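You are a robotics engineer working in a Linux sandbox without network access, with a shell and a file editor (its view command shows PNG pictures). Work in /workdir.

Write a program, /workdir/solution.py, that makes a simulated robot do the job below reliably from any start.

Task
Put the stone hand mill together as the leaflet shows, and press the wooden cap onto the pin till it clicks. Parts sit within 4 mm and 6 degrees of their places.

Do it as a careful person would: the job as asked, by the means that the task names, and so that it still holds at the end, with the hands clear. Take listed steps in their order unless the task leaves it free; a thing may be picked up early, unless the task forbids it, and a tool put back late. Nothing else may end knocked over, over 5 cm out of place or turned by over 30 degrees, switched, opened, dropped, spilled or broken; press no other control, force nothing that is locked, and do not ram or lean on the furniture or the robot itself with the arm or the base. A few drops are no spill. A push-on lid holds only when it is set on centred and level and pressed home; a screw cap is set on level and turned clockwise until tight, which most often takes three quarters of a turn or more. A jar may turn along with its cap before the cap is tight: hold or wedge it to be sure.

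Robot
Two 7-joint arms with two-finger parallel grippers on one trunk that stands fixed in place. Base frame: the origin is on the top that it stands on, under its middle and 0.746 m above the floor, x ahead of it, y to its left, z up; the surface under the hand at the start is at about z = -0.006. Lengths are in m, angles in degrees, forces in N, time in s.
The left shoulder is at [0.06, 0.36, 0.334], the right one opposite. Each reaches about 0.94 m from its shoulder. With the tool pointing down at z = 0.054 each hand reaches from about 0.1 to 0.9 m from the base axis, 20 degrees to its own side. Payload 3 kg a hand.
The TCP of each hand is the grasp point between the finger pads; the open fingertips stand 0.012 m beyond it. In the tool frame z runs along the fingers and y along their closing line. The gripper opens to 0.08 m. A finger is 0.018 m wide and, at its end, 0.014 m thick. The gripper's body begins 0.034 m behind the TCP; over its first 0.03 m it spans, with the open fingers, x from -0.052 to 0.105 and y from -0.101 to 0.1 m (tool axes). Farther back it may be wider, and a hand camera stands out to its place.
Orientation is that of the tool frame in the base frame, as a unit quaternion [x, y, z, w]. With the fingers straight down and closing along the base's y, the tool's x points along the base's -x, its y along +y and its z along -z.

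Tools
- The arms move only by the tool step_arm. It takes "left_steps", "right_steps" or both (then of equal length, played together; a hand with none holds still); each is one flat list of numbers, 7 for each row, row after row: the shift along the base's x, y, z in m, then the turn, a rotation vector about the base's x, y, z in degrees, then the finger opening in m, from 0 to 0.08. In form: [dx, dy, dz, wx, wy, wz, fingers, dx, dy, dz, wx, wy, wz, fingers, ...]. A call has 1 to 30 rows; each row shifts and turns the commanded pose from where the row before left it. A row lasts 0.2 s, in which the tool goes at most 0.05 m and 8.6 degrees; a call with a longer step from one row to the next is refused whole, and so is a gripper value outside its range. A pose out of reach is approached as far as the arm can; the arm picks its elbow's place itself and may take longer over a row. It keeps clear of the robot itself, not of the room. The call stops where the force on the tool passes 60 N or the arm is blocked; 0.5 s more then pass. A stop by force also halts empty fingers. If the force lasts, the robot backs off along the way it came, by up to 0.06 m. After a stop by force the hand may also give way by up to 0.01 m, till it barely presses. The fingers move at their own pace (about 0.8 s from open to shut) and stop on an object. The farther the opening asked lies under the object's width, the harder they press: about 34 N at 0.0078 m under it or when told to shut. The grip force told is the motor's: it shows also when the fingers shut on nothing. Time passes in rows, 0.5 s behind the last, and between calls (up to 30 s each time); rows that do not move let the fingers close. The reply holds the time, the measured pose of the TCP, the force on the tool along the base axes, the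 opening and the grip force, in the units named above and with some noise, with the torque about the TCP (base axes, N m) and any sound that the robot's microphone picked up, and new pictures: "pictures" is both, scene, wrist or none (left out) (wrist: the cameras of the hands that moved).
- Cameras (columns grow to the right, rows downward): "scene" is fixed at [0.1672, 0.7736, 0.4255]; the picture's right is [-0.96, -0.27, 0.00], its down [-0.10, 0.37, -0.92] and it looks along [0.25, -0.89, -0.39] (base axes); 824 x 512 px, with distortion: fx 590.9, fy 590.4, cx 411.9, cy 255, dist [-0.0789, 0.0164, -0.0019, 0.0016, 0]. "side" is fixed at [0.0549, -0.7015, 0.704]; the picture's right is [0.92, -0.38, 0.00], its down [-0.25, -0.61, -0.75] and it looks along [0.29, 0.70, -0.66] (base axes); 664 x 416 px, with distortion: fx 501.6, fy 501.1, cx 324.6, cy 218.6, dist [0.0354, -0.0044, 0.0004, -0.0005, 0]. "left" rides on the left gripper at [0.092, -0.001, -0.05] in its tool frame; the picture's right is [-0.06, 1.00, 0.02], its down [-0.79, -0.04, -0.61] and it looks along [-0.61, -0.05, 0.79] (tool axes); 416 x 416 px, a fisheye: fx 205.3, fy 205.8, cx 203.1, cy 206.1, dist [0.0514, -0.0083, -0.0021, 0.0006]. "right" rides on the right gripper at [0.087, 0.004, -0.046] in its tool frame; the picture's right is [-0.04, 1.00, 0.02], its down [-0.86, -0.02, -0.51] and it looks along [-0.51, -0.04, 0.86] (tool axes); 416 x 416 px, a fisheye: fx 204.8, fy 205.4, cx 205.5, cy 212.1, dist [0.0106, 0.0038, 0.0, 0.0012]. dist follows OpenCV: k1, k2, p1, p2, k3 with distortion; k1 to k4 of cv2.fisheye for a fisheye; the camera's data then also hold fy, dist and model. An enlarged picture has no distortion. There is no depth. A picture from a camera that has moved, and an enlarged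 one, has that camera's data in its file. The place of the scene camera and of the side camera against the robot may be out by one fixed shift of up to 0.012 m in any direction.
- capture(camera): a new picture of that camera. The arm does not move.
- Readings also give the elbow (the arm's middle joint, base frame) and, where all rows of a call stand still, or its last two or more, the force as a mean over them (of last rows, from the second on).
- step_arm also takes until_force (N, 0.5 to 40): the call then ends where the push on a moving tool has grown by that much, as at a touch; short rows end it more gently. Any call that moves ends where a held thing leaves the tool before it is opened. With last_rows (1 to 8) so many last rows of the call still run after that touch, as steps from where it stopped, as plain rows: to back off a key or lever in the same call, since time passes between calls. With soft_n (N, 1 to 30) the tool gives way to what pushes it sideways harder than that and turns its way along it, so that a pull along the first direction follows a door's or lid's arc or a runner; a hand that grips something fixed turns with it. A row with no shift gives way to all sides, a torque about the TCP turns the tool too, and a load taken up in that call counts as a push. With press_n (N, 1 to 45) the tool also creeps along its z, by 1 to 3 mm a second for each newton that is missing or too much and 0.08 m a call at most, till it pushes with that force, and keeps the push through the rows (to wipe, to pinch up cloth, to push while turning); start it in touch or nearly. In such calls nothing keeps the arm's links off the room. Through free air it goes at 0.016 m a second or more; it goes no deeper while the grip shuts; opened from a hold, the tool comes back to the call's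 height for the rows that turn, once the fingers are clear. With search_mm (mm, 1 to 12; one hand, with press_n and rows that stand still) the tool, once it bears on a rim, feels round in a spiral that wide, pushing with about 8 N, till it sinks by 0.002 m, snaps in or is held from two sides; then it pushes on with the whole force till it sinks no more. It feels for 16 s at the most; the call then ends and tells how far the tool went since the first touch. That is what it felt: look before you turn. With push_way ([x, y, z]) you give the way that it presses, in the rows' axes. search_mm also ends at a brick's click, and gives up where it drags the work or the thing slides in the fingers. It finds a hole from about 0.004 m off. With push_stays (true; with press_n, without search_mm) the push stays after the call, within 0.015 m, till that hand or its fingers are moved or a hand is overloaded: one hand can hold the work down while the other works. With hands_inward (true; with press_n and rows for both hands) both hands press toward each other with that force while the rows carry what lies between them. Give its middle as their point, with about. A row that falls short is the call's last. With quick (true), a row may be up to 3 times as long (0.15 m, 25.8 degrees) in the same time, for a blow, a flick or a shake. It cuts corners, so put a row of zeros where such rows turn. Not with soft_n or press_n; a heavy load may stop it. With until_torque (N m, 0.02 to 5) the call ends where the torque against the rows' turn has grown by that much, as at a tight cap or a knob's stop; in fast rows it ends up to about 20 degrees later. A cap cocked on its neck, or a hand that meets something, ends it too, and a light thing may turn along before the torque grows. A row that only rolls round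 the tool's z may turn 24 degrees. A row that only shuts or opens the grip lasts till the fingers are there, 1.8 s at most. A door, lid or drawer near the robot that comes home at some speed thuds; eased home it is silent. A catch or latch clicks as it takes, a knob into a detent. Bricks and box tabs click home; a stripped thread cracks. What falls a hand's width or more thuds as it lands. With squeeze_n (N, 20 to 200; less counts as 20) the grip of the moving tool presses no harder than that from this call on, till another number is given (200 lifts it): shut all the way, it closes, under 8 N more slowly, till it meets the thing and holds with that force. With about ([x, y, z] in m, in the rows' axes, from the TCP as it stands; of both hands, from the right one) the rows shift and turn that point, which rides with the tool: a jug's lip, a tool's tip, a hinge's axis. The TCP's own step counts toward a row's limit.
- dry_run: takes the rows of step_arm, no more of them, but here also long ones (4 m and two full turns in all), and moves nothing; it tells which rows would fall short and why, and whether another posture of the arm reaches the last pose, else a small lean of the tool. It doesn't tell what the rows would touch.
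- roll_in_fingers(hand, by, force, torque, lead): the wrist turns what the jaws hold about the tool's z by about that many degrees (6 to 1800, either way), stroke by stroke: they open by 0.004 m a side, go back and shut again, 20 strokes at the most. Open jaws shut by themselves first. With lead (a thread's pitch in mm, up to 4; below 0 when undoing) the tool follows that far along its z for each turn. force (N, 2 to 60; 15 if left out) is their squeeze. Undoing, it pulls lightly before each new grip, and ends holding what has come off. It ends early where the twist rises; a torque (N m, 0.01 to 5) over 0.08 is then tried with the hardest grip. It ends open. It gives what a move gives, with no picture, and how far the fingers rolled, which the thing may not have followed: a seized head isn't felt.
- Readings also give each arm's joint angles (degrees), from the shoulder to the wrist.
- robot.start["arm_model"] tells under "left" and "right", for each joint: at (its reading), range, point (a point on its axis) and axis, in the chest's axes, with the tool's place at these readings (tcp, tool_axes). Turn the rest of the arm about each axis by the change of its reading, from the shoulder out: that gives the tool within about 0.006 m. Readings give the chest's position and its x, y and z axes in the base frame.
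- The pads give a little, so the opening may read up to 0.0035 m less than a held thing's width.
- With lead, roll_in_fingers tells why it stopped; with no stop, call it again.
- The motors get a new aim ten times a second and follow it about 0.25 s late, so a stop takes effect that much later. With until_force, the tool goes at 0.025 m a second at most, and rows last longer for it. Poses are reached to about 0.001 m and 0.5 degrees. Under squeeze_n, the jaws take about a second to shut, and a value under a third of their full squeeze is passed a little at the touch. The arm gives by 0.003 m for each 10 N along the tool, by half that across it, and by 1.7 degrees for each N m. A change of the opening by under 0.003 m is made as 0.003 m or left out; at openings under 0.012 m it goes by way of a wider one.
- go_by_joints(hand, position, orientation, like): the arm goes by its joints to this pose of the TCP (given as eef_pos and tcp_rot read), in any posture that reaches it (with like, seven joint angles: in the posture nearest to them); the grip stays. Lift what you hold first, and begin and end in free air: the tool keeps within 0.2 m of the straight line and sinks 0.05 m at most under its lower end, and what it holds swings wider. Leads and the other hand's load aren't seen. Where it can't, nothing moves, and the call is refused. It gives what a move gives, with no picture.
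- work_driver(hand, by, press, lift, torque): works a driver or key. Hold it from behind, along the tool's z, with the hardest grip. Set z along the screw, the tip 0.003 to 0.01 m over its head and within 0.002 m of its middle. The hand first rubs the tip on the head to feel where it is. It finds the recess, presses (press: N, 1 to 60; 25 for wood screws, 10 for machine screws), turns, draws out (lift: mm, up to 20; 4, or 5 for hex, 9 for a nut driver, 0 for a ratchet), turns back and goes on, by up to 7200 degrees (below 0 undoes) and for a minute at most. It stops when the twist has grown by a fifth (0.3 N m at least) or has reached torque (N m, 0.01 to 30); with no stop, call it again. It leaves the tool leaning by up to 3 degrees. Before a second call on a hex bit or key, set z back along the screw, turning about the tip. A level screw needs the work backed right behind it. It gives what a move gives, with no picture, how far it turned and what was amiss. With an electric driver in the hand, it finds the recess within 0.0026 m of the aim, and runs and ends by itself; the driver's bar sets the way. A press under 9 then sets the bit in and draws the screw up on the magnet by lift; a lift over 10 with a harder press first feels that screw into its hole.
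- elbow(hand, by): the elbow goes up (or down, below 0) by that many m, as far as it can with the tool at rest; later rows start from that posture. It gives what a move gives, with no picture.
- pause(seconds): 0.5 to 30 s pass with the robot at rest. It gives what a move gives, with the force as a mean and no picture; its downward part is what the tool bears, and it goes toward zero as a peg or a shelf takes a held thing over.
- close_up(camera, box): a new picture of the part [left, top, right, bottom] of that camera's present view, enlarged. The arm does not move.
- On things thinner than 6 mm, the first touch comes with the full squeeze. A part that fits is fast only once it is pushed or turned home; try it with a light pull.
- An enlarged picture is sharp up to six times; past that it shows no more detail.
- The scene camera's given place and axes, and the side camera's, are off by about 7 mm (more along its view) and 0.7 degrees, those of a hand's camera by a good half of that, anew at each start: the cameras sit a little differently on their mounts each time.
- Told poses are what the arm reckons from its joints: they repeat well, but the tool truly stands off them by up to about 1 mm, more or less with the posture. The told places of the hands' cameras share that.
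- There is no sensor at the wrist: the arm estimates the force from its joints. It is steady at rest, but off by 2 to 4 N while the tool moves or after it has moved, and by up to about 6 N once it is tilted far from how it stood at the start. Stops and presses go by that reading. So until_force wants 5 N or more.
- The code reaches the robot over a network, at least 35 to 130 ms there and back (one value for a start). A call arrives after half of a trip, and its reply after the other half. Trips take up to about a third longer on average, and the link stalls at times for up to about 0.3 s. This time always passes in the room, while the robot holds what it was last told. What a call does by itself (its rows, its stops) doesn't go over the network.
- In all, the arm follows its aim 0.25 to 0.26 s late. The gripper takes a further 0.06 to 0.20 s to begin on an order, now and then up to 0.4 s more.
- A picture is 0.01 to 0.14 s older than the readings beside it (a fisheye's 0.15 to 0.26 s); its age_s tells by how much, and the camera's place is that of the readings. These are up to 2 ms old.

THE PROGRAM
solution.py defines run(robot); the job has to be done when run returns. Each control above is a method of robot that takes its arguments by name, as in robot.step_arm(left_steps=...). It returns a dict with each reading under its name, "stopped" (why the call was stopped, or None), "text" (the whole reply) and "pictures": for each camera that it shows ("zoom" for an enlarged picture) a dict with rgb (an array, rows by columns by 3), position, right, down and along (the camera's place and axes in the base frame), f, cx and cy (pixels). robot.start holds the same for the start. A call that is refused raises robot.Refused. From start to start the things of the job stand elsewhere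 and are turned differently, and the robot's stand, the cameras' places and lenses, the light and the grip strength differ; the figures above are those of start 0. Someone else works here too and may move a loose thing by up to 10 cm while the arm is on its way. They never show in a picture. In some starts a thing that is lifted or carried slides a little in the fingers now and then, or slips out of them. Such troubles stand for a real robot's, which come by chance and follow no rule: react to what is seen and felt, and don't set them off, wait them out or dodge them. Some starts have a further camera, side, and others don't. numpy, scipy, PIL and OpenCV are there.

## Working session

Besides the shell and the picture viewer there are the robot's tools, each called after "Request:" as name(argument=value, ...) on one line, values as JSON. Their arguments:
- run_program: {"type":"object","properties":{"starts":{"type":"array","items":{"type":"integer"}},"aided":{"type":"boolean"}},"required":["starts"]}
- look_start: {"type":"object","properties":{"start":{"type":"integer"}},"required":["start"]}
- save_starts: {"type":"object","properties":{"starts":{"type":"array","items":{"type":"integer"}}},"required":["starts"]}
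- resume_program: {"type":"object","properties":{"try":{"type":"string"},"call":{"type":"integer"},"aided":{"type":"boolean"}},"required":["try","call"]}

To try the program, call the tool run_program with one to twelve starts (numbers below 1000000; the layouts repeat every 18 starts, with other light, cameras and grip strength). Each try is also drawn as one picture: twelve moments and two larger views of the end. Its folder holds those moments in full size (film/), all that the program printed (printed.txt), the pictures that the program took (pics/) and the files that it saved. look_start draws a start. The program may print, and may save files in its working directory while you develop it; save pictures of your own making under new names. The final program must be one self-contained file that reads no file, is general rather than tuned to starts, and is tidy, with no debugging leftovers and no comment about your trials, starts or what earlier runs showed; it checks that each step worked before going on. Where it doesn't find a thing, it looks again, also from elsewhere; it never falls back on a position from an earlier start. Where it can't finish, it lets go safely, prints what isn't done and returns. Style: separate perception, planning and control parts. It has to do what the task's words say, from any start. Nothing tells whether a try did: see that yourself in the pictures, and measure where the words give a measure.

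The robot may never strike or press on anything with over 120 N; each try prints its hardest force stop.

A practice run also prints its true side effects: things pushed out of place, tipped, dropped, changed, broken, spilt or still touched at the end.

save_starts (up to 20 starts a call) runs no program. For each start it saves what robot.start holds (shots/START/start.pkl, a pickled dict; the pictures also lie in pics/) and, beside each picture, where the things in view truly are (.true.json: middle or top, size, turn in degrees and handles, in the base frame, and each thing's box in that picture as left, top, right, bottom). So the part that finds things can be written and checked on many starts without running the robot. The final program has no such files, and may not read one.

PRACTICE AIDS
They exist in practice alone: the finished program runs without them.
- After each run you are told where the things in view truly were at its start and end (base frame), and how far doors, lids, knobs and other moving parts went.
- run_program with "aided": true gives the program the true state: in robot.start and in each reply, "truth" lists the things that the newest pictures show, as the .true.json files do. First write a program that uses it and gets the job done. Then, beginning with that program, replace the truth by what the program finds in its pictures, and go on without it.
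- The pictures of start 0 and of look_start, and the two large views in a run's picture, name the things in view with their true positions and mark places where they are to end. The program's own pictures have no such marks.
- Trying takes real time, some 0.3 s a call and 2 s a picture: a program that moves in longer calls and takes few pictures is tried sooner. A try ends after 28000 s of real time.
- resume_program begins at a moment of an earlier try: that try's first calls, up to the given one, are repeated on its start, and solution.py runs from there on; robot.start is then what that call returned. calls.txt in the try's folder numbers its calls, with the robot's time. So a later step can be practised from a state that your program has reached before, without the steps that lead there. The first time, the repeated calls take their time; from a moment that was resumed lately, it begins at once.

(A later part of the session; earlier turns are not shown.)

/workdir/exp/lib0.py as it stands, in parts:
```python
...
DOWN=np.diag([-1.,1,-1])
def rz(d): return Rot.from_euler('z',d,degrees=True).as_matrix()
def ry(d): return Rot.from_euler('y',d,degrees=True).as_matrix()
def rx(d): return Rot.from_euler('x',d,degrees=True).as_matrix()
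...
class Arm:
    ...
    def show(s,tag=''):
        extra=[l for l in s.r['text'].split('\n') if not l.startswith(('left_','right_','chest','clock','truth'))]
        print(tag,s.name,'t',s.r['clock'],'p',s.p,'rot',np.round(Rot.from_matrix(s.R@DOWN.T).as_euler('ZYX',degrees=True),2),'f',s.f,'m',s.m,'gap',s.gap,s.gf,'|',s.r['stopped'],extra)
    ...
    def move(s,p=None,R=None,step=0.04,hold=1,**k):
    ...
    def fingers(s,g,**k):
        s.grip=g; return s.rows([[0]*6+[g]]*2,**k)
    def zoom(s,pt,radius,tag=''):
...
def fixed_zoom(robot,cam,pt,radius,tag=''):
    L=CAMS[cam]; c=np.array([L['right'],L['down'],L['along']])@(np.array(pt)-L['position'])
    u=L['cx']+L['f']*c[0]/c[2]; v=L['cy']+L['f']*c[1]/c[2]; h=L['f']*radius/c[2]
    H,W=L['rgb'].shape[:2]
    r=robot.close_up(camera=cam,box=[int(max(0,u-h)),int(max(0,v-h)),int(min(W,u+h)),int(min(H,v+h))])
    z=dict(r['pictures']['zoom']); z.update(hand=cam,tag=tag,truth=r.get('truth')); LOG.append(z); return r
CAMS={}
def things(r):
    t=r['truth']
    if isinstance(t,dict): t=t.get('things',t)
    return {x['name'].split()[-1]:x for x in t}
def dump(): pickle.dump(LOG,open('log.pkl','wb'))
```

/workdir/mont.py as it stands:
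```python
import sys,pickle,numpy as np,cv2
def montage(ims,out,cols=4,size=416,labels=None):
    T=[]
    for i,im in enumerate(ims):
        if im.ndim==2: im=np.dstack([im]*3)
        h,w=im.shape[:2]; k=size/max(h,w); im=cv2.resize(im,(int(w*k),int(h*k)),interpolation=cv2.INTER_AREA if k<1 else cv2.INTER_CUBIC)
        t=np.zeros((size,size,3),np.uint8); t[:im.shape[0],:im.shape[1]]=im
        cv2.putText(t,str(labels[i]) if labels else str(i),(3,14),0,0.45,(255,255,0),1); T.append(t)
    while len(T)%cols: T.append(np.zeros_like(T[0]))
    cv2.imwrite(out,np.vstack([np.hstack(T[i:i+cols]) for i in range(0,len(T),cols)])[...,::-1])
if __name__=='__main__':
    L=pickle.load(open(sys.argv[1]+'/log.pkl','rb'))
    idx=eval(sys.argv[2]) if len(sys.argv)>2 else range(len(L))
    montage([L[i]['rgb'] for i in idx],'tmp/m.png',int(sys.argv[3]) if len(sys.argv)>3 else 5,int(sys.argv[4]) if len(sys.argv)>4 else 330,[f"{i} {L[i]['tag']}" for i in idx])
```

View /workdir/tmp/m.png

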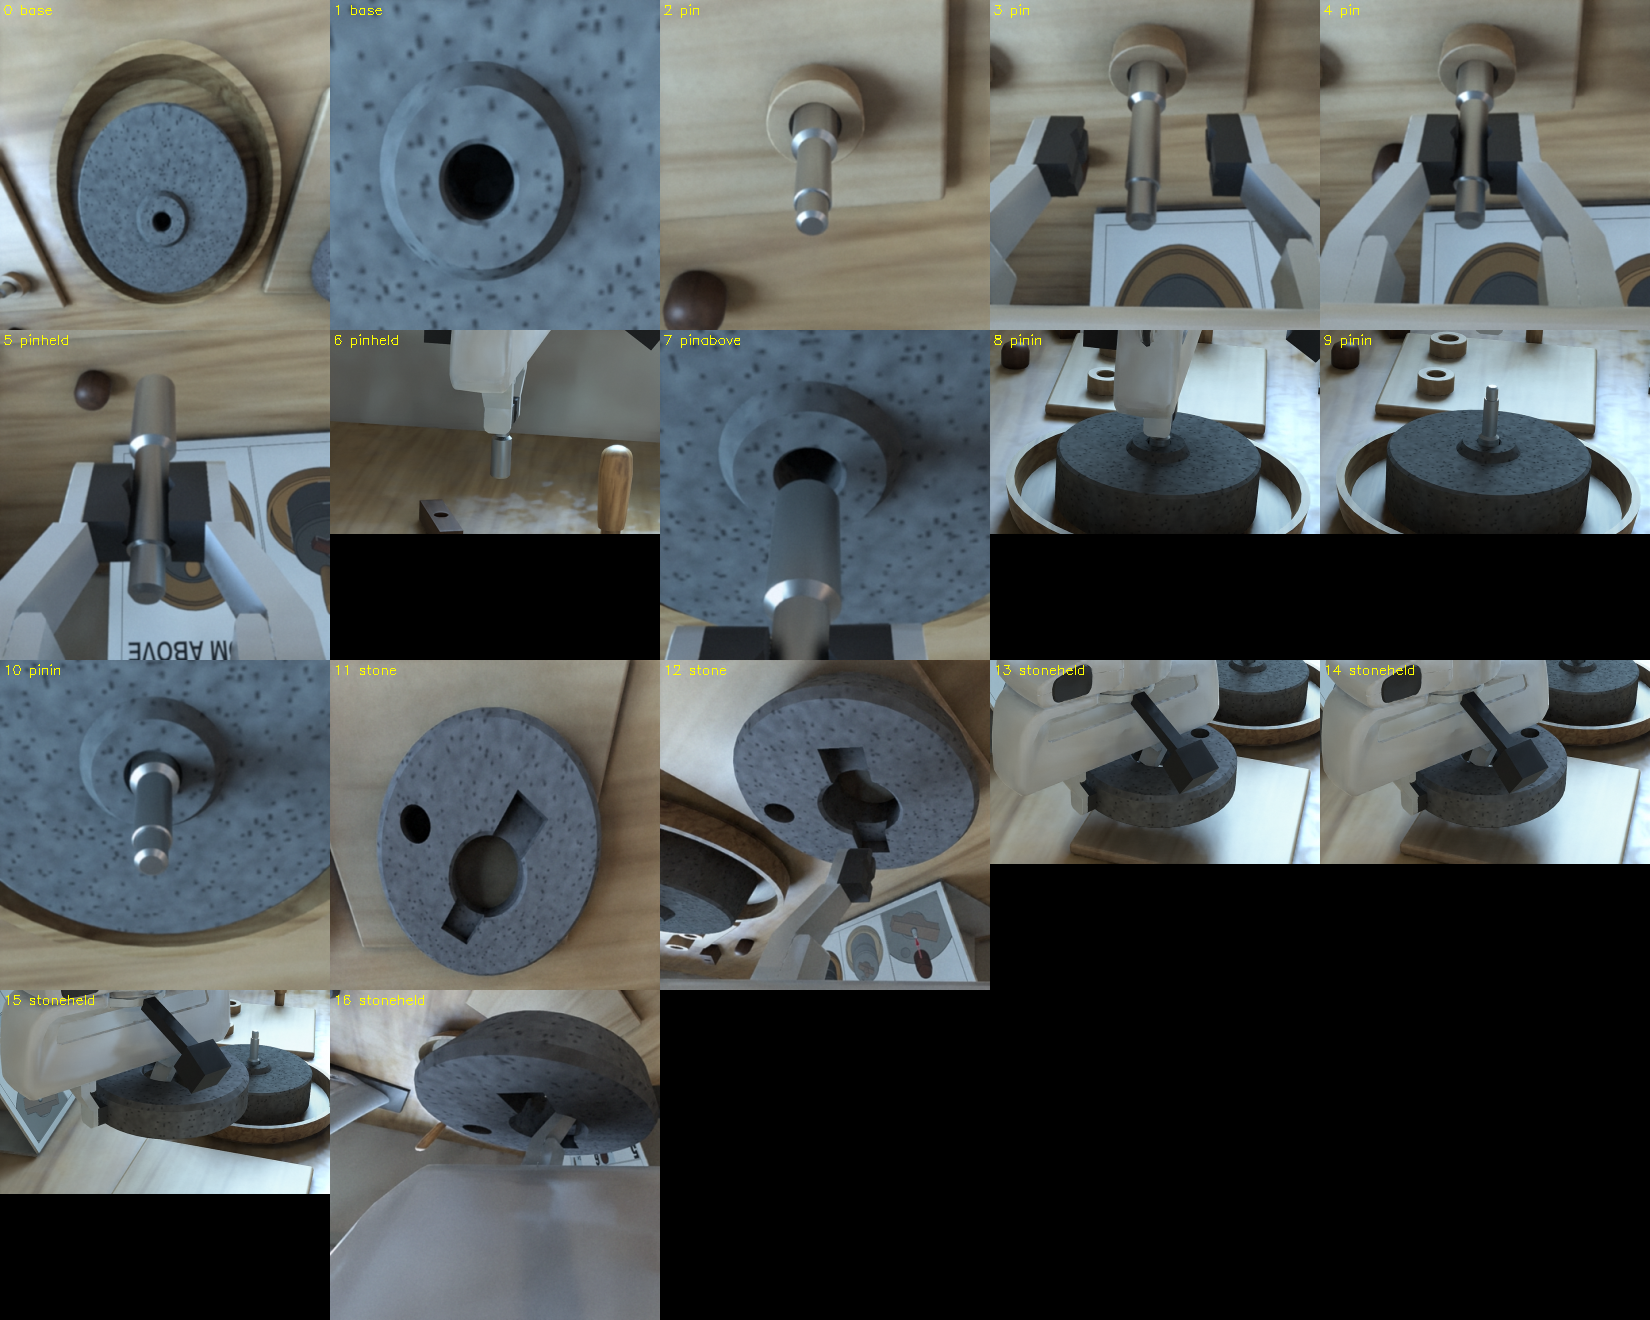

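```bash
cd /workdir; cat >> exp/lib0.py <<'EOF'
def look(A,pt,R,dist,off=(0,-0.25)):
    d=R@A.cR@np.array([off[0],off[1],1.]); d/=np.linalg.norm(d)
    A.move(np.array(pt)-d*dist-R@A.cp,R,hold=2)
    if A.r['stopped']: A.show('look')
def calib_views(A,pt,yaw0,tag):
    for yaw,pitch,roll,dist in [(0,0,0,0.25),(-50,0,0,0.17),(-25,20,0,0.17),(0,-15,20,0.19),(25,-15,-20,0.19),(50,0,0,0.17),(0,0,0,0.13)]:
        look(A,pt,rz(yaw0+yaw)@ry(pitch)@rx(roll)@DOWN,dist); A.zoom(pt,0.075 if dist>0.14 else 0.03,tag)
def tr(robot,name):
    return things(robot.capture(camera='scene')).get(name)
EOF
sed -i "s/('left_','right_','chest','clock','truth')/('left_','right_','chest','clock','truth','left joints','right joints','stopped')/" exp/lib0.py
cat > exp/e2.py <<'EOF'
def run(robot):
    CAMS.update(robot.start['pictures'])
    T=things(robot.start)
    R=Arm(robot,'right'); L=Arm(robot,'left')
    s=T['base']['size'][0]/0.206
    try:
        L.move([0.4,0.4,0.33]); R.move([0.35,-0.2,0.33])
        base=np.array(T['base']['centre']); base[2]=T['base']['foot_top_z'][1]
        for rows in ([-0.2,-0.05,-0.3,0,0,0,0.08],[0.0,-0.1,0,0,0,0,0.08],[0,0,0,0,0,200,0.08],[0,0,0,0,0,-200,0.08],[0.05,0.6,0,0,0,0,0.08]):
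            t=time.time(); r=robot.dry_run(right_steps=rows); print(r['text'],time.time()-t)
        t=time.time(); calib_views(R,base,40,'cal'); print('cal',time.time()-t)
        for g in (0.08,0.04,0.015):
            R.fingers(g); R.zoom(R.p+R.R@[0,0,-0.008],0.03+g/2,'fing')
        pin=np.array(T['pin']['centre']); top=T['pin']['foot_top_z'][1]
        R.grip=0.04
        R.move(R.p+[0,0,0.08])
        R.move([pin[0],pin[1],top+0.08],DOWN)
        R.move([pin[0],pin[1],top-0.016],step=0.02); R.zoom(pin,0.04,'pin')
        R.fingers(0)
        R.move(R.p+[0,0,0.10],step=0.02); R.zoom(R.p-[0,0,0.015],0.035,'pinheld')
        R.move(base+[0,0,0.058])
        R.move(base+[0,0,0.01],step=0.004,until_force=8); R.show('down')
        R.fingers(0.04)
        R.move(R.p+[0,0,0.08])
        R.move([0.35,-0.3,0.3])
        st=np.array(T['millstone']['centre']); st[2]=T['millstone']['foot_top_z'][1]; yaw=T['millstone']['yaw']
        calib_views(L,st,-20,'cal')
        for g in (0.08,0.04,0.015):
            L.fingers(g); L.zoom(L.p+L.R@[0,0,-0.008],0.03+g/2,'fing')
        for name,a,rm,op,dz in (('slot',yaw,0.055*s,0.04,0.003),('eye',yaw-90,0.0445*s,0.06,0.0)):
            d=rz(a)@[1,0,0]; g=(a-90+110)%180-110
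            L.grip=op
            L.move(st+d*rm+[0,0,0.04],rz(g)@DOWN)
            L.move(st+d*rm+[0,0,dz-(0.006 if name=='slot' else 0)],step=0.005,until_force=8); L.show(name+' down')
            if name=='slot': L.move(L.p+[0,0,0.0005])
            L.fingers(0); L.show('closed'); p0=L.p.copy()
            L.move(L.p+[0,0,0.03],step=0.005); L.show('lift')
            r=fixed_zoom(robot,'scene',st+[0,0,0.03],0.09,'stoneheld'); print(things(r).get('millstone'))
            robot.pause(seconds=10)
            r=fixed_zoom(robot,'scene',st+[0,0,0.03],0.09,'stoneheld'); print(things(r).get('millstone'))
            if name=='slot':
                L.move(p0,step=0.004); L.fingers(op); L.move(L.p+[0,0,0.04]); print(tr(robot,'millstone'))
        L.move(L.p+[0,0,0.08],step=0.01)
        tgt=base+d*rm+[0,0,-0.006+0.029+dz]
        L.move([tgt[0],tgt[1],L.p[2]],step=0.02); L.show('above')
        L.move(tgt-[0,0,0.004],step=0.003,until_force=14); L.show('set'); print(tgt)
        r=fixed_zoom(robot,'scene',base+[0,0,0.03],0.09,'stoneset'); print(things(r).get('millstone'))
        L.zoom(base+[0,0,0.03],0.04,'stoneset')
        L.fingers(L.gap+0.004); L.show('open'); print(tr(robot,'millstone'))
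        L.move(L.p+[0,0,0.06],step=0.005); L.show('up')
        r=fixed_zoom(robot,'scene',base+[0,0,0.03],0.09,'stoneset'); print(things(r).get('millstone'),things(r).get('pin'))
        for y in (-70,-30,10):
            look(L,base+[0,0,0.023],rz(y)@DOWN,0.15); L.zoom(base+[0,0,0.023],0.06,'asm')
    finally: dump()
EOF
cat exp/lib0.py exp/e2.py > solution.py
```

```text
(no output)
```

Request:
run_program(starts=[0], aided=true)

```text
start 0: the program ran to its end; ended at 131 s after 93 calls; force stops 1, the hardest at 69 N; side effects: none; picture: runs/005_start0/film.png
truly, at the start (base frame, m): stone mill base middle [0.261, -0.005, 0.023], turned -85.0 degrees; steel pivot pin middle [0.331, -0.197, 0.036], turned 139.0 degrees; upper millstone middle [0.307, 0.229, 0.019], turned 143.0 degrees; wooden bridge middle [0.407, -0.369, 0.003], turned -65.0 degrees; wooden mill handle middle [0.267, -0.362, 0.039], turned 145.0 degrees; wooden pin cap middle [0.423, -0.252, 0.005], turned -35.0 degrees; hand mill leaflet middle [0.569, -0.028, 0.127], turned -86.0 degrees; beech socket board middle [0.289, -0.243, 0.006], turned -87.0 degrees; square beech board middle [0.271, 0.211, -0.001], turned -92.0 degrees
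truly, at the end (base frame, m): stone mill base middle [0.26, -0.008, 0.023], turned -85.0 degrees; steel pivot pin middle [0.26, -0.007, 0.06], turned 140.0 degrees; upper millstone middle [0.261, -0.007, 0.06], turned 142.0 degrees; wooden bridge middle [0.407, -0.369, 0.003], turned -65.0 degrees; wooden mill handle middle [0.267, -0.362, 0.039], turned 145.0 degrees; wooden pin cap middle [0.423, -0.252, 0.005], turned -35.0 degrees; square beech board middle [0.271, 0.211, -0.001], turned -92.0 degrees; hand mill leaflet middle [0.569, -0.028, 0.127], turned -86.0 degrees; beech socket board middle [0.29, -0.243, 0.006], turned -87.0 degrees
, 'yaw': 143.0, 'tilt': 0, 'foot_top_z': [0.005, 0.034]}
{'name': 'upper millstone', 'centre': [0.307, 0.229, 0.019], 'size': [0.136, 0.136, 0.029], 'yaw': 143.0, 'tilt': 0, 'foot_top_z': [0.005, 0.034]}
eye down left t 93.7 p [0.333  0.2646 0.0337] rot [-36.94   0.25   0.04] f [ 1.2 -0.2  0.6] m [-0.06  0.07 -0.05] gap 0.06 0.0 | None ['stops so far: 1, the hardest at 69 N']
closed left t 95.4 p [0.3328 0.2645 0.0336] rot [-36.83   0.07   0.22] f [-0.8 -0.5  6.9] m [0.8  0.37 0.09] gap 0.0471 33.9 | None ['stops so far: 1, the hardest at 69 N']
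lift left t 97.6 p [0.3321 0.2643 0.0654] rot [-36.94   0.43   0.58] f [  2.5   2.4 -12.8] m [ 0.26 -0.05 -0.1 ] gap 0.0473 33.6 | None ['stops so far: 1, the hardest at 69 N']
{'name': 'upper millstone', 'centre': [0.306, 0.229, 0.051], 'size': [0.136, 0.136, 0.029], 'yaw': 143.0, 'tilt': 0, 'foot_top_z': [0.036, 0.066]}
{'name': 'upper millstone', 'centre': [0.305, 0.228, 0.051], 'size': [0.136, 0.136, 0.029], 'yaw': 143.0, 'tilt': 0, 'foot_top_z': [0.036, 0.066]}
above left t 114.0 p [0.2875 0.0306 0.144 ] rot [-36.98   0.44   0.22] f [ -0.1   0.7 -12. ] m [ 0.36 -0.26  0.07] gap 0.0473 33.7 | None ['stops so far: 1, the hardest at 69 N']
set left t 119.8 p [0.2887 0.0312 0.0742] rot [-36.98   0.07  -0.15] f [ 1.1  0.1 -9.5] m [ 0.42 -0.15 -0.08] gap 0.0473 33.5 | stopped in row 26 (left hand): the force on the tool changed by as much as was asked; the commanded pose now lies on the row's line, as far along as the tool got ['stops so far: 1, the hardest at 69 N']
[0.28778077 0.03053928 0.074     ]
{'name': 'upper millstone', 'centre': [0.262, -0.005, 0.06], 'size': [0.136, 0.136, 0.029], 'yaw': 143.0, 'tilt': 0, 'foot_top_z': [0.045, 0.076]}
open left t 121.0 p [0.2886 0.03   0.0746] rot [-37.09   0.04  -0.25] f [ 0.4 -0.9 -0.6] m [-0.22  0.03  0.  ] gap 0.0516 1.0 | None ['stops so far: 1, the hardest at 69 N']
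{'name': 'upper millstone', 'centre': [0.26, -0.007, 0.06], 'size': [0.136, 0.136, 0.029], 'yaw': 143.0, 'tilt': 0, 'foot_top_z': [0.045, 0.075]}
up left t 124.3 p [0.2888 0.0311 0.1341] rot [-36.98   0.07  -0.15] f [ 1.1 -0.2 -2.5] m [ 0.04  0.03 -0.08] gap 0.0512 0.1 | None ['stops so far: 1, the hardest at 69 N']
{'name': 'upper millstone', 'centre': [0.261, -0.007, 0.06], 'size': [0.136, 0.136, 0.029], 'yaw': 142.0, 'tilt': 0, 'foot_top_z': [0.045, 0.075]} {'name': 'steel pivot pin', 'centre': [0.26, -0.007, 0.06], 'size': [0.014, 0.014, 0.064], 'yaw': 140.0, 'tilt': 0, 'foot_top_z': [0.028, 0.092]}
```

```bash
cd /workdir; head -14 runs/005_start0/printed.txt | cut -c1-330; python3 mont.py runs/005_start0 "[0,1,2,3,4,6,7,8,9,19,22,24,26,27,28,29,30,31]" 6 270
```

```text
right hand would fall short: row 1 (row 1: joint 2, 4 at its end (1 is at the shoulder); short by 0.203 m and 0.0 degrees; no clear posture reaches the last pose from here) 0.22680091857910156
every row is in reach 0.10225439071655273
every row is in reach 0.1342604160308838
right hand would fall short: row 1 (row 1: the arm would meet the robot's body; short by 0.0 m and 61.0 degrees; another posture of the arm reaches the last pose) 0.43251538276672363
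right hand would fall short: row 1 (row 1: the arm would meet the other arm; short by 0.145 m and 0.0 degrees; no clear posture reaches the last pose from here) 0.45041608810424805
cal 15.391491413116455
down right t 38.6 p [ 0.2613 -0.0041  0.0756] rot [ 0.11  0.   -0.11] f [ 1.5 -0.1  1.3] m [-0.1   0.07  0.08] gap 0.0097 33.8 | stopped in row 10 (right hand): the force on the tool changed by as much as was asked; the commanded pose now lies on the row's line, as far along as the tool got []
slot down left t 70.3 p [0.2695 0.2584 0.0465] rot [33.72 -0.07  0.22] f [0.6 1.7 1.2] m [-0.06 -0.1  -0.05] gap 0.0399 0.0 | stopped in row 10 (left hand): the force on the tool passed its limit at 69 N (the readings are from after the stop); the commanded pose is now the measured one ['stops so far: 1, the hardest at 69 N']
closed left t 72.7 p [0.2696 0.2585 0.0471] rot [33.83  0.04  0.25] f [ 0.4  2.  -0.2] m [-0.16 -0.07 -0.02] gap 0.0 26.6 | None ['stops so far: 1, the hardest at 69 N']
lift left t 74.0 p [0.2715 0.2564 0.057 ] rot [33.61 -0.15 -0.29] f [ 0.7  1.4 -1.7] m [-0.12  0.17 -0.14] gap 0.0 26.1 | None ['left hand out of reach, approached as far as the arm can: row 3 (row 3: joint 4 at its end (1 is at the shoulder); short by 0.005 m and 0.0 degrees)', 'stops so far: 1, the hardest at 69 N']
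{'name': 'upper millstone', 'centre': [0.307, 0.229, 0.019], 'size': [0.136, 0.136, 0.029], 'yaw': 143.0, 'tilt': 0, 'foot_top_z': [0.005, 0.034]}
{'name': 'upper millstone', 'centre': [0.307, 0.229, 0.019], 'size': [0.136, 0.136, 0.029], 'yaw': 143.0, 'tilt': 0, 'foot_top_z': [0.005, 0.034]}
{'name': 'upper millstone', 'centre': [0.307, 0.229, 0.019], 'size': [0.136, 0.136, 0.029], 'yaw': 143.0, 'tilt': 0, 'foot_top_z': [0.005, 0.034]}
eye down left t 93.7 p [0.333  0.2646 0.0337] rot [-36.94   0.25   0.04] f [ 1.2 -0.2  0.6] m [-0.06  0.07 -0.05] gap 0.06 0.0 | None ['stops so far: 1, the hardest at 69 N']
```

View /workdir/tmp/m.png

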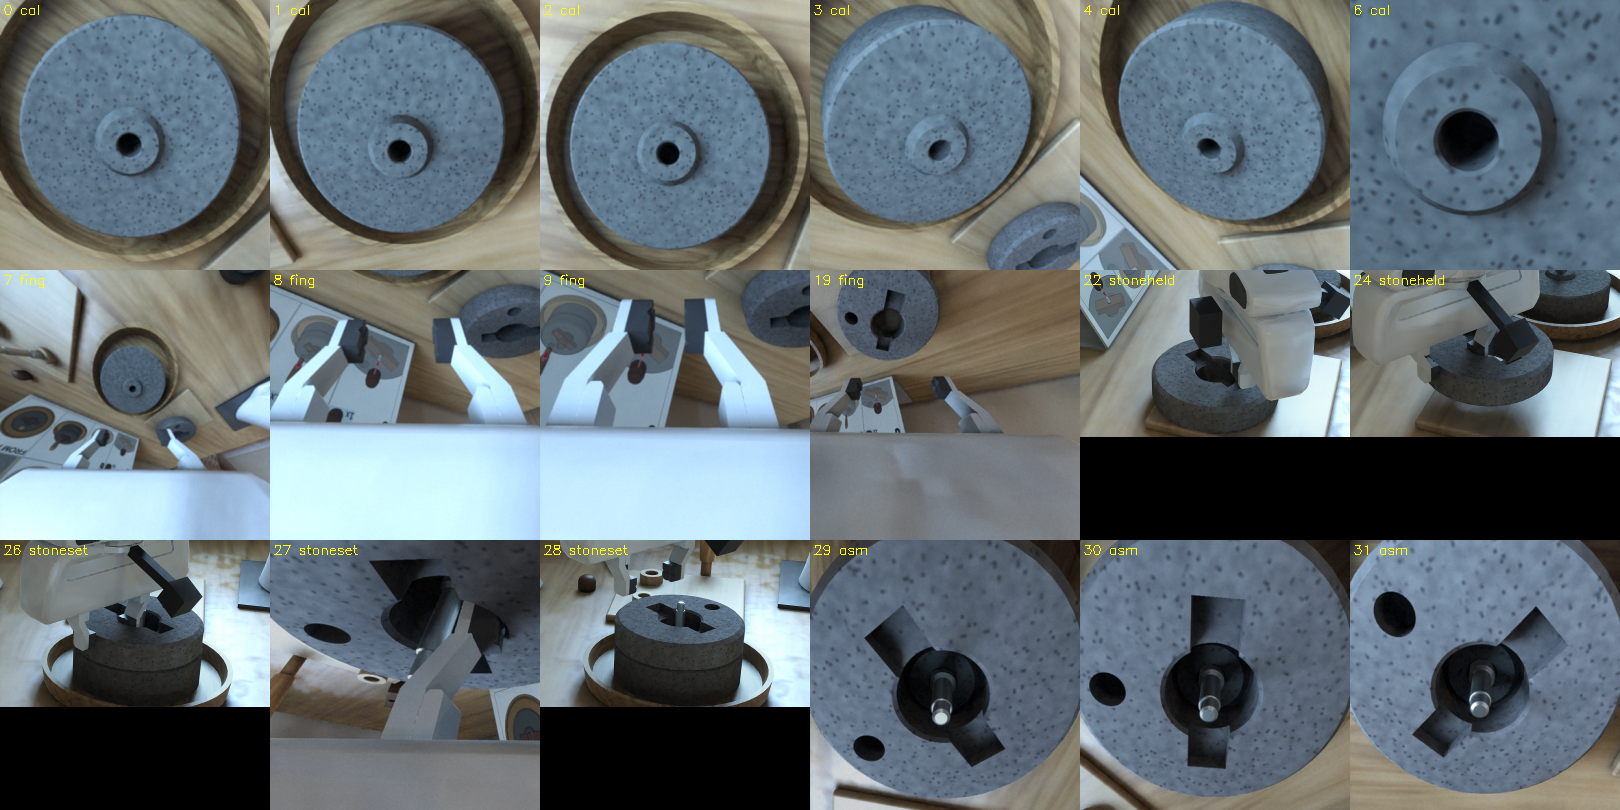

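```bash
cd /workdir; cat > exp/cal.py <<'EOF'
import pickle,numpy as np,cv2,sys
from scipy.spatial.transform import Rotation as Rot
from scipy.optimize import least_squares
class View:
    def __init__(s,z,fix=np.zeros(6)):
        s.z=z; s.rgb=z['rgb']; s.set(fix)
    def set(s,fix):
        z=s.z; R=np.array([z['right'],z['down'],z['along']]).T; R=Rot.from_matrix(R).as_matrix()
        s.p=np.array(z['position'])+R@fix[:3]; s.R=R@Rot.from_rotvec(fix[3:6]).as_matrix(); s.f=z['f']*(1+(fix[6] if len(fix)>6 else 0)); s.c=np.array([z['cx'],z['cy']])
    def project(s,P):
        c=(P-s.p)@s.R; return c[...,:2]/c[...,2:]*s.f+s.c
    def rays(s,uv):
        d=np.concatenate([(uv-s.c)/s.f,np.ones(uv.shape[:-1]+(1,))],-1)@s.R.T; return d/np.linalg.norm(d,axis=-1,keepdims=True)
    def plane(s,uv,z):
        d=s.rays(uv); return s.p+d*((z-s.p[2])/d[...,2:])
    def sample(s,P):
        uv=s.project(P).astype(np.float32); return cv2.remap(s.rgb,uv[...,0],uv[...,1],cv2.INTER_CUBIC)
def grid(c,half,res,u=(1,0,0),v=(0,1,0)):
    a=np.arange(-half,half+res/2,res); X,Y=np.meshgrid(a,a); return np.array(c)+X[...,None]*np.array(u)+Y[...,None]*np.array(v)
def calibrate(Z,c,z0,n=6,verbose=True):
    fix=np.zeros(n); V=[View(z) for z in Z]; res=0.0004
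    for reach in (20,4):
        G=grid([c[0],c[1],z0],0.08,res); I=[]
        for v in V:
            v.set(fix); g=np.log(v.sample(G).astype(np.float32).mean(2)+10); I.append(np.clip(cv2.GaussianBlur(g,(0,0),1)-cv2.GaussianBlur(g,(0,0),4),-.1,.1))
        obs=[]
        for k,a in enumerate(np.arange(0,360,20)):
            x,y=(200+np.array([np.cos(np.radians(a)),np.sin(np.radians(a))])*(0.047 if k%2 else 0.038)/res).astype(int); h=22
            T=I[0][y-h:y+h+1,x-h:x+h+1]; o=[]
            for v,im in zip(V,I):
                m=cv2.matchTemplate(im[y-h-reach:y+h+reach+1,x-h-reach:x+h+reach+1],T,cv2.TM_CCOEFF_NORMED)
                j,i=np.unravel_index(m[1:-1,1:-1].argmax(),m[1:-1,1:-1].shape); j+=1;i+=1
                dx=.5*(m[j,i-1]-m[j,i+1])/(m[j,i-1]-2*m[j,i]+m[j,i+1]); dy=.5*(m[j-1,i]-m[j+1,i])/(m[j-1,i]-2*m[j,i]+m[j+1,i])
                o.append([*v.project(G[y,x]+np.array([i+dx-reach,j+dy-reach,0])*res),m[j,i]])
            obs.append(o)
        obs=np.array(obs); obs=obs[obs[...,2].min(1)>0.6]
        def resid(x):
            P=[]
            for k,v in enumerate(V): v.set(x[:n]); P.append(v.plane(obs[:,k,:2],x[n])[:,:2])
            P=np.array(P); return (P-P.mean(0))*1000
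        sol=least_squares(lambda x:np.r_[resid(x).ravel(),x[:n]/0.01*0.3],np.r_[fix,z0],loss='soft_l1',f_scale=0.2,x_scale=0.01); fix=sol.x[:n]; z0=sol.x[n]
        r=resid(sol.x)
    if verbose: print(len(obs),'t mm',np.round(fix[:3]*1e3,2),'w deg',np.round(np.degrees(fix[3:6]),2),fix[6:],'z',round(z0,4),'rms',r.std().round(3),'per view',np.round(r.mean(1),2).tolist())
    return fix,z0
if __name__=='__main__':
    L=pickle.load(open('runs/005_start0/log.pkl','rb')); F={}
    for hand,c,z in (('right',[0.261,-0.005],0.045),('left',[0.307,0.229],0.034)):
        Z=[z_ for z_ in L if z_['hand']==hand and z_['tag']=='cal'][:6]
        calibrate(Z,c,z,7); F[hand]=calibrate(Z,c,z)[0]
    pickle.dump(F,open('tmp/fix0.pkl','wb'))
EOF
python3 exp/cal.py
```

```text
18 t mm [ 3.52  0.87 -3.54] w deg [-0.45  0.08  0.16] [0.00417766] z 0.045 rms 0.08 per view [[0.06, -0.03], [0.03, 0.0], [-0.02, -0.09], [-0.01, 0.1], [-0.15, -0.05], [0.09, 0.06]]
18 t mm [ 3.52  0.84 -3.52] w deg [-0.51  0.09  0.16] [] z 0.045 rms 0.081 per view [[0.06, -0.03], [0.03, -0.0], [-0.03, -0.09], [-0.01, 0.1], [-0.15, -0.04], [0.09, 0.06]]
18 t mm [-0.14 -2.47  1.71] w deg [-0.08  0.01  0.25] [-0.00203041] z 0.0345 rms 0.092 per view [[0.02, 0.0], [0.03, -0.14], [0.01, 0.06], [-0.1, -0.01], [-0.01, 0.11], [0.06, -0.03]]
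18 t mm [-0.14 -2.45  1.7 ] w deg [-0.05  0.01  0.25] [] z 0.0345 rms 0.092 per view [[0.02, 0.0], [0.03, -0.14], [0.01, 0.06], [-0.11, -0.01], [-0.01, 0.11], [0.06, -0.03]]
```

```bash
cd /workdir; tail -5 runs/005_start0/calls.txt | cut -c1-200; cat > exp/e3.py <<'EOF'
def run(robot):
    r=robot.capture(camera='scene'); CAMS.update(r['pictures'])
    R=Arm(robot,'right'); L=Arm(robot,'left')
    L.move([0.33,0.2,0.3],DOWN)
    T=things(robot.capture(camera='side')); T.update(things(robot.capture(camera='right'))); T.update(things(robot.capture(camera='left'))); print(T.keys())
    H=np.array([0.36,-0.15,0.2])
    def side(tag,c,rad):
        R.move([R.p[0],R.p[1],0.2]); R.move(H); look(L,H+c,rz(-90)@ry(-60)@DOWN,0.25); L.zoom(H+c,rad,tag)
        R.zoom(H+c,rad,tag)
    def away(): L.move([0.33,0.3,0.3])
    try:
        c=np.array([0.2603,-0.007,0.0]); yaw=142
        R.grip=0.02; R.move(H,rz(90)@DOWN); side('finger_x',[0,0,0.02],0.045); L.zoom(H+[0,0,0.05],0.14,'body_x')
        R.move(H,DOWN); side('finger_y',[0,0,0.02],0.045);  L.zoom(H+[0,0,0.05],0.14,'body_y')
        b=np.array(T['bridge']['centre']); R.grip=0.04
        R.move(b+[0,0,0.15],rz(-65+180)@DOWN); 
        look(R,b,R.R,0.13); R.zoom(b,0.05,'bridge')
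        R.move(b+[0,0,0.06]); R.move(b+[0,0,0.012],step=0.01); R.zoom(b,0.05,'bridge'); R.fingers(0); R.show('bridge')
        side('bridge',[0,0,-0.012],0.05); away()
        R.move(c+[0,0,0.16],rz(yaw)@DOWN); R.move(c+[0,0,0.12]); R.show(); R.zoom(c+[0,0,0.08],0.06,'bridgeabove')
        R.move(c+[0,0,0.08],step=0.0016,until_force=8); R.show('down'); print(tr(robot,'bridge'))
        R.rows([[0]*6+[0]]*3,press_n=10,search_mm=4); R.show('search'); print(tr(robot,'bridge'))
        R.fingers(0.035); R.move(R.p+[0,0,0.08]); print(tr(robot,'bridge')); R.zoom(c+[0,0,0.08],0.06,'bridgein')
        b=np.array(T['cap']['centre']); R.grip=0.045
        R.move(b+[0,0,0.17],rz(90)@DOWN); look(R,b,R.R,0.13); R.zoom(b,0.025,'cap')
        R.move(b+[0,0,0.06]); R.move(b+[0,0,0.006],step=0.01); R.zoom(b,0.03,'cap'); R.fingers(0); R.show('cap')
        side('cap',[0,0,-0.006],0.025)
        R.move(H,rz(90)@ry(-45)@DOWN); L.zoom(H,0.025,'capunder'); R.move(H,rz(90)@ry(-85)@DOWN); L.zoom(H,0.025,'capunder'); R.show(); away()
        R.move(c+[0,0,0.16],rz(52)@DOWN); R.move(c+[0,0,0.115]); R.zoom(c+[0,0,0.095],0.03,'capabove')
        R.move(c+[0,0,0.09],step=0.0012,until_force=8); R.show('down'); print(tr(robot,'cap'))
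        for n in (15,30,45):
            R.rows([[0]*6+[0]]*5,press_n=n); R.show('press'); print(tr(robot,'cap'))
        R.fingers(0.04); R.move(R.p+[0,0,0.08]); print(tr(robot,'cap')); R.zoom(c+[0,0,0.08],0.06,'capin')
        b=np.array(T['handle']['centre']); R.grip=0.05
        R.move([0.33,-0.3,0.2],DOWN);R.move(b+[0,0,0.12],ry(25)@DOWN); R.show(); R.zoom(b,0.05,'handle')
        R.move(b+[0,0,0.025],step=0.01); R.show(); R.zoom(b,0.05,'handle'); R.fingers(0); R.show('handle')
        R.move(R.p+[0,0,0.1]); R.move(H); R.move(H,rz(90)@ry(25)@DOWN)
        side('handle',[0,0,-0.025],0.055); away()
        h=c+rz(yaw)@[0,0.047,0]
        R.move(h+[0,0,0.2],rz(yaw-90)@ry(25)@DOWN); R.move(h+[0,0,0.155]); R.zoom(h+[0,0,0.08],0.04,'handleabove')
        R.move(h+[0,0,0.11],step=0.0016,until_force=8); R.show('down'); print(tr(robot,'handle'))
        R.rows([[0]*6+[0]]*3,press_n=10,search_mm=4,push_way=[0,0,-1]); R.show('search'); print(tr(robot,'handle'))
        R.fingers(0.05); R.move(R.p+[0,0,0.08]); print(things(fixed_zoom(robot,'scene',c+[0,0,0.08],0.1,'done')))
    finally: dump()
EOF
cat exp/lib0.py exp/e3.py > solution.py
```

```text
89 126.5 s close_up
90 128.5 s step_arm
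91 128.6 s close_up
92 130.8 s step_arm
93 130.9 s close_up
```

Request:
resume_program(try="runs/005_start0", call=93, aided=true)

```text
start 0: the program ran to its end; ended at 278 s after 102 calls; force stops 1, the hardest at 69 N; side effects: none; picture: runs/006_start0/film.png
truly, at the start (base frame, m): stone mill base middle [0.261, -0.005, 0.023], turned -85.0 degrees; steel pivot pin middle [0.331, -0.197, 0.036], turned 139.0 degrees; upper millstone middle [0.307, 0.229, 0.019], turned 143.0 degrees; wooden bridge middle [0.407, -0.369, 0.003], turned -65.0 degrees; wooden mill handle middle [0.267, -0.362, 0.039], turned 145.0 degrees; wooden pin cap middle [0.423, -0.252, 0.005], turned -35.0 degrees; hand mill leaflet middle [0.569, -0.028, 0.127], turned -86.0 degrees; beech socket board middle [0.289, -0.243, 0.006], turned -87.0 degrees; square beech board middle [0.271, 0.211, -0.001], turned -92.0 degrees
truly, at the end (base frame, m): stone mill base middle [0.248, -0.015, 0.023], turned -85.0 degrees; steel pivot pin middle [0.247, -0.016, 0.06], turned 141.0 degrees; upper millstone middle [0.249, -0.014, 0.06], turned 142.0 degrees; wooden bridge middle [0.363, -0.457, 0.003], turned -75.0 degrees; wooden mill handle middle [0.231, -0.046, 0.12], turned -164.0 degrees; wooden pin cap middle [0.261, -0.005, 0.085], turned -60.0 degrees; beech socket board middle [0.29, -0.243, 0.006], turned -87.0 degrees; square beech board middle [0.271, 0.211, -0.001], turned -92.0 degrees; hand mill leaflet middle [0.57, -0.028, 0.127], turned -86.0 degrees
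ight t 236.6 p [ 0.2675 -0.3618  0.0632] rot [ 0.12 25.07  0.03] f [1.9 0.2 0.5] m [-0.05  0.03 -0.05] gap 0.0496 0.1 | None ['stops so far: 1, the hardest at 69 N']
handle right t 238.1 p [ 0.2675 -0.3618  0.0632] rot [ 0.12 25.07  0.03] f [1.8 0.3 0.8] m [-0.03  0.03 -0.05] gap 0.025 33.9 | None ['stops so far: 1, the hardest at 69 N']
down right t 257.3 p [ 0.2323 -0.0446  0.1442] rot [ 5.223e+01  2.484e+01 -4.000e-02] f [2.5 0.2 0.2] m [-0.2   0.2  -0.14] gap 0.025 34.1 | stopped in row 9 (right hand): the force on the tool changed by as much as was asked; the commanded pose now lies on the row's line, as far along as the tool got ['stops so far: 1, the hardest at 69 N']
{'name': 'wooden mill handle', 'centre': [0.232, -0.045, 0.12], 'size': [0.026, 0.026, 0.09], 'yaw': -163.0, 'tilt': 0, 'foot_top_z': [0.075, 0.165]}
search right t 274.4 p [ 0.2313 -0.0439  0.1441] rot [51.2  25.31 -0.17] f [ 0.4 -2.3  9.6] m [-0.11  0.2  -0.08] gap 0.025 34.2 | None ['the right tool went since the first touch: [-0.0008, 0.0007, 0.0]', 'stops so far: 1, the hardest at 69 N']
{'name': 'wooden mill handle', 'centre': [0.231, -0.045, 0.12], 'size': [0.026, 0.026, 0.09], 'yaw': -164.0, 'tilt': 1, 'foot_top_z': [0.075, 0.166]}
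{'base': {'name': 'stone mill base', 'centre': [0.248, -0.015, 0.023], 'size': [0.206, 0.206, 0.057], 'yaw': -85.0, 'tilt': 0, 'foot_top_z': [-0.006, 0.051]}, 'pin': {'name': 'steel pivot pin', 'centre': [0.247, -0.016, 0.06], 'size': [0.014, 0.014, 0.064], 'yaw': 141.0, 'tilt': 3, 'foot_top_z': [0.027, 0.093]}, 'millstone': {'name': 'upper millstone', 'centre': [0.249, -0.014, 0.06], 'size': [0.136, 0.136, 0.029], 'yaw': 142.0, 'tilt': 0, 'foot_top_z': [0.045, 0.075]}, 'bridge': {'name': 'wooden bridge', 'centre': [0.363, -0.457, 0.003], 'size': [0.082, 0.02, 0.018], 'yaw': -75.0, 'tilt': 0, 'foot_top_z': [-0.006, 0.012]}, 'handle': {'name': 'wooden mill handle', 'centre': [0.231, -0.046, 0.12], 'size': [0.026, 0.026, 0.09], 'yaw': -164.0, 'tilt': 0, 'foot_top_z': [0.075, 0.165]}, 'cap': {'name': 'wooden pin cap', 'centre': [0.261, -0.005, 0.085], 'size': [0.026, 0.026, 0.022], 'yaw': -60.0, 'tilt': 58, 'foot_top_z': [0.064, 0.106]}, 'board': {'name': 'square beech board', 'centre': [0.271, 0.211, -0.001], 'size': [0.179, 0.179, 0.01], 'yaw': -92.0, 'tilt': 0, 'foot_top_z': [-0.006, 0.005]}, 'leaflet': {'name': 'hand mill leaflet', 'centre': [0.57, -0.028, 0.127], 'size': [0.42, 0.193, 0.265], 'yaw': -86.0, 'tilt': 0, 'foot_top_z': [-0.006, 0.26]}}
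```

```bash
cd /workdir; head -20 runs/006_start0/printed.txt | cut -c1-230; python3 mont.py runs/006_start0 "[0,2,3,5,6,7,8,11,12,13,14,15,16,17,18,19,21,22,23,24]" 5 330
```

```text
dict_keys(['base', 'pin', 'millstone', 'bridge', 'handle', 'cap', 'board', 'leaflet'])
bridge right t 159.4 p [ 0.4066 -0.3697  0.0148] rot [114.91  -0.13   0.22] f [0.5 0.3 0.5] m [-0.12  0.1  -0.04] gap 0.0 26.5 | None ['stops so far: 1, the hardest at 69 N']
 right t 169.8 p [ 0.261  -0.007   0.1196] rot [ 1.4208e+02 -4.0000e-02 -1.1000e-01] f [ 1.4 -1.3  1.9] m [0.04 0.21 0.03] gap 0.0 26.3 | None ['stops so far: 1, the hardest at 69 N']
down right t 173.2 p [ 0.2615 -0.0065  0.1042] rot [ 1.4208e+02 -4.0000e-02 -1.1000e-01] f [1.6 0.5 0.2] m [-0.2   0.16  0.02] gap 0.0 26.5 | stopped in row 13 (right hand): the force on the tool changed by as much as was asked; t
{'name': 'wooden bridge', 'centre': [0.363, -0.457, 0.003], 'size': [0.082, 0.02, 0.018], 'yaw': -75.0, 'tilt': 0, 'foot_top_z': [-0.006, 0.012]}
search right t 190.6 p [ 0.2611 -0.0054  0.1041] rot [ 1.4197e+02 -2.2000e-01  7.0000e-02] f [ 3.4 -2.7 11.4] m [-0.05  0.18  0.02] gap 0.0 26.8 | None ['the right tool went since the first touch: [-0.0001, 0.0007, 0.0001]', 'stop
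{'name': 'wooden bridge', 'centre': [0.363, -0.457, 0.003], 'size': [0.082, 0.02, 0.018], 'yaw': -75.0, 'tilt': 0, 'foot_top_z': [-0.006, 0.012]}
{'name': 'wooden bridge', 'centre': [0.363, -0.457, 0.003], 'size': [0.082, 0.02, 0.018], 'yaw': -75.0, 'tilt': 0, 'foot_top_z': [-0.006, 0.012]}
cap right t 202.7 p [ 0.4236 -0.2526  0.0133] rot [89.84 -0.   -1.3 ] f [-2.5 -0.4  5.3] m [-0.04 -0.65 -0.11] gap 0.0246 34.6 | None ['stops so far: 1, the hardest at 69 N']
 right t 212.5 p [ 0.3595 -0.1498  0.2003] rot [ 90.37 -84.78  -0.89] f [1.4 0.1 1.9] m [-0.28 -0.27 -0.14] gap 0.0244 33.9 | None ['stops so far: 1, the hardest at 69 N']
down right t 221.0 p [ 0.2604 -0.0061  0.1138] rot [51.95 -0.36  0.21] f [1.4 0.5 1.2] m [-0.11  0.11 -0.09] gap 0.0244 34.0 | stopped in row 4 (right hand): the force on the tool changed by as much as was asked; the commanded pos
{'name': 'wooden pin cap', 'centre': [0.26, -0.006, 0.103], 'size': [0.026, 0.026, 0.022], 'yaw': -72.0, 'tilt': 1, 'foot_top_z': [0.092, 0.114]}
press right t 222.7 p [ 0.2616 -0.005   0.1136] rot [52.1  -0.46  0.16] f [-0.6 -0.7 16.1] m [-0.14  0.13  0.02] gap 0.0244 34.5 | None ['stops so far: 1, the hardest at 69 N']
{'name': 'wooden pin cap', 'centre': [0.262, -0.005, 0.103], 'size': [0.026, 0.026, 0.022], 'yaw': -72.0, 'tilt': 1, 'foot_top_z': [0.091, 0.114]}
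press right t 224.4 p [ 0.2628 -0.0032  0.1076] rot [52.1  -0.56  0.36] f [ 4.2  5.2 18.4] m [-0.14  0.21  0.01] gap 0.0248 33.4 | None ['stops so far: 1, the hardest at 69 N']
{'name': 'wooden pin cap', 'centre': [0.263, -0.003, 0.098], 'size': [0.026, 0.026, 0.022], 'yaw': -66.0, 'tilt': 40, 'foot_top_z': [0.079, 0.117]}
press right t 226.1 p [ 0.2604 -0.0057  0.0913] rot [52.21 -0.56  0.11] f [-5.  -7.9 40.7] m [ 0.02  0.06 -0.05] gap 0.0246 34.1 | None ['stops so far: 1, the hardest at 69 N']
{'name': 'wooden pin cap', 'centre': [0.261, -0.006, 0.084], 'size': [0.026, 0.026, 0.022], 'yaw': -61.0, 'tilt': 56, 'foot_top_z': [0.063, 0.105]}
{'name': 'wooden pin cap', 'centre': [0.261, -0.005, 0.085], 'size': [0.026, 0.026, 0.022], 'yaw': -60.0, 'tilt': 58, 'foot_top_z': [0.064, 0.106]}
 right t 233.7 p [ 0.2674 -0.3617  0.1597] rot [ 0.   24.96  0.  ] f [ 0.2  0.9 -0.9] m [-0.32  0.13 -0.07] gap 0.0496 0.2 | None ['stops so far: 1, the hardest at 69 N']
```

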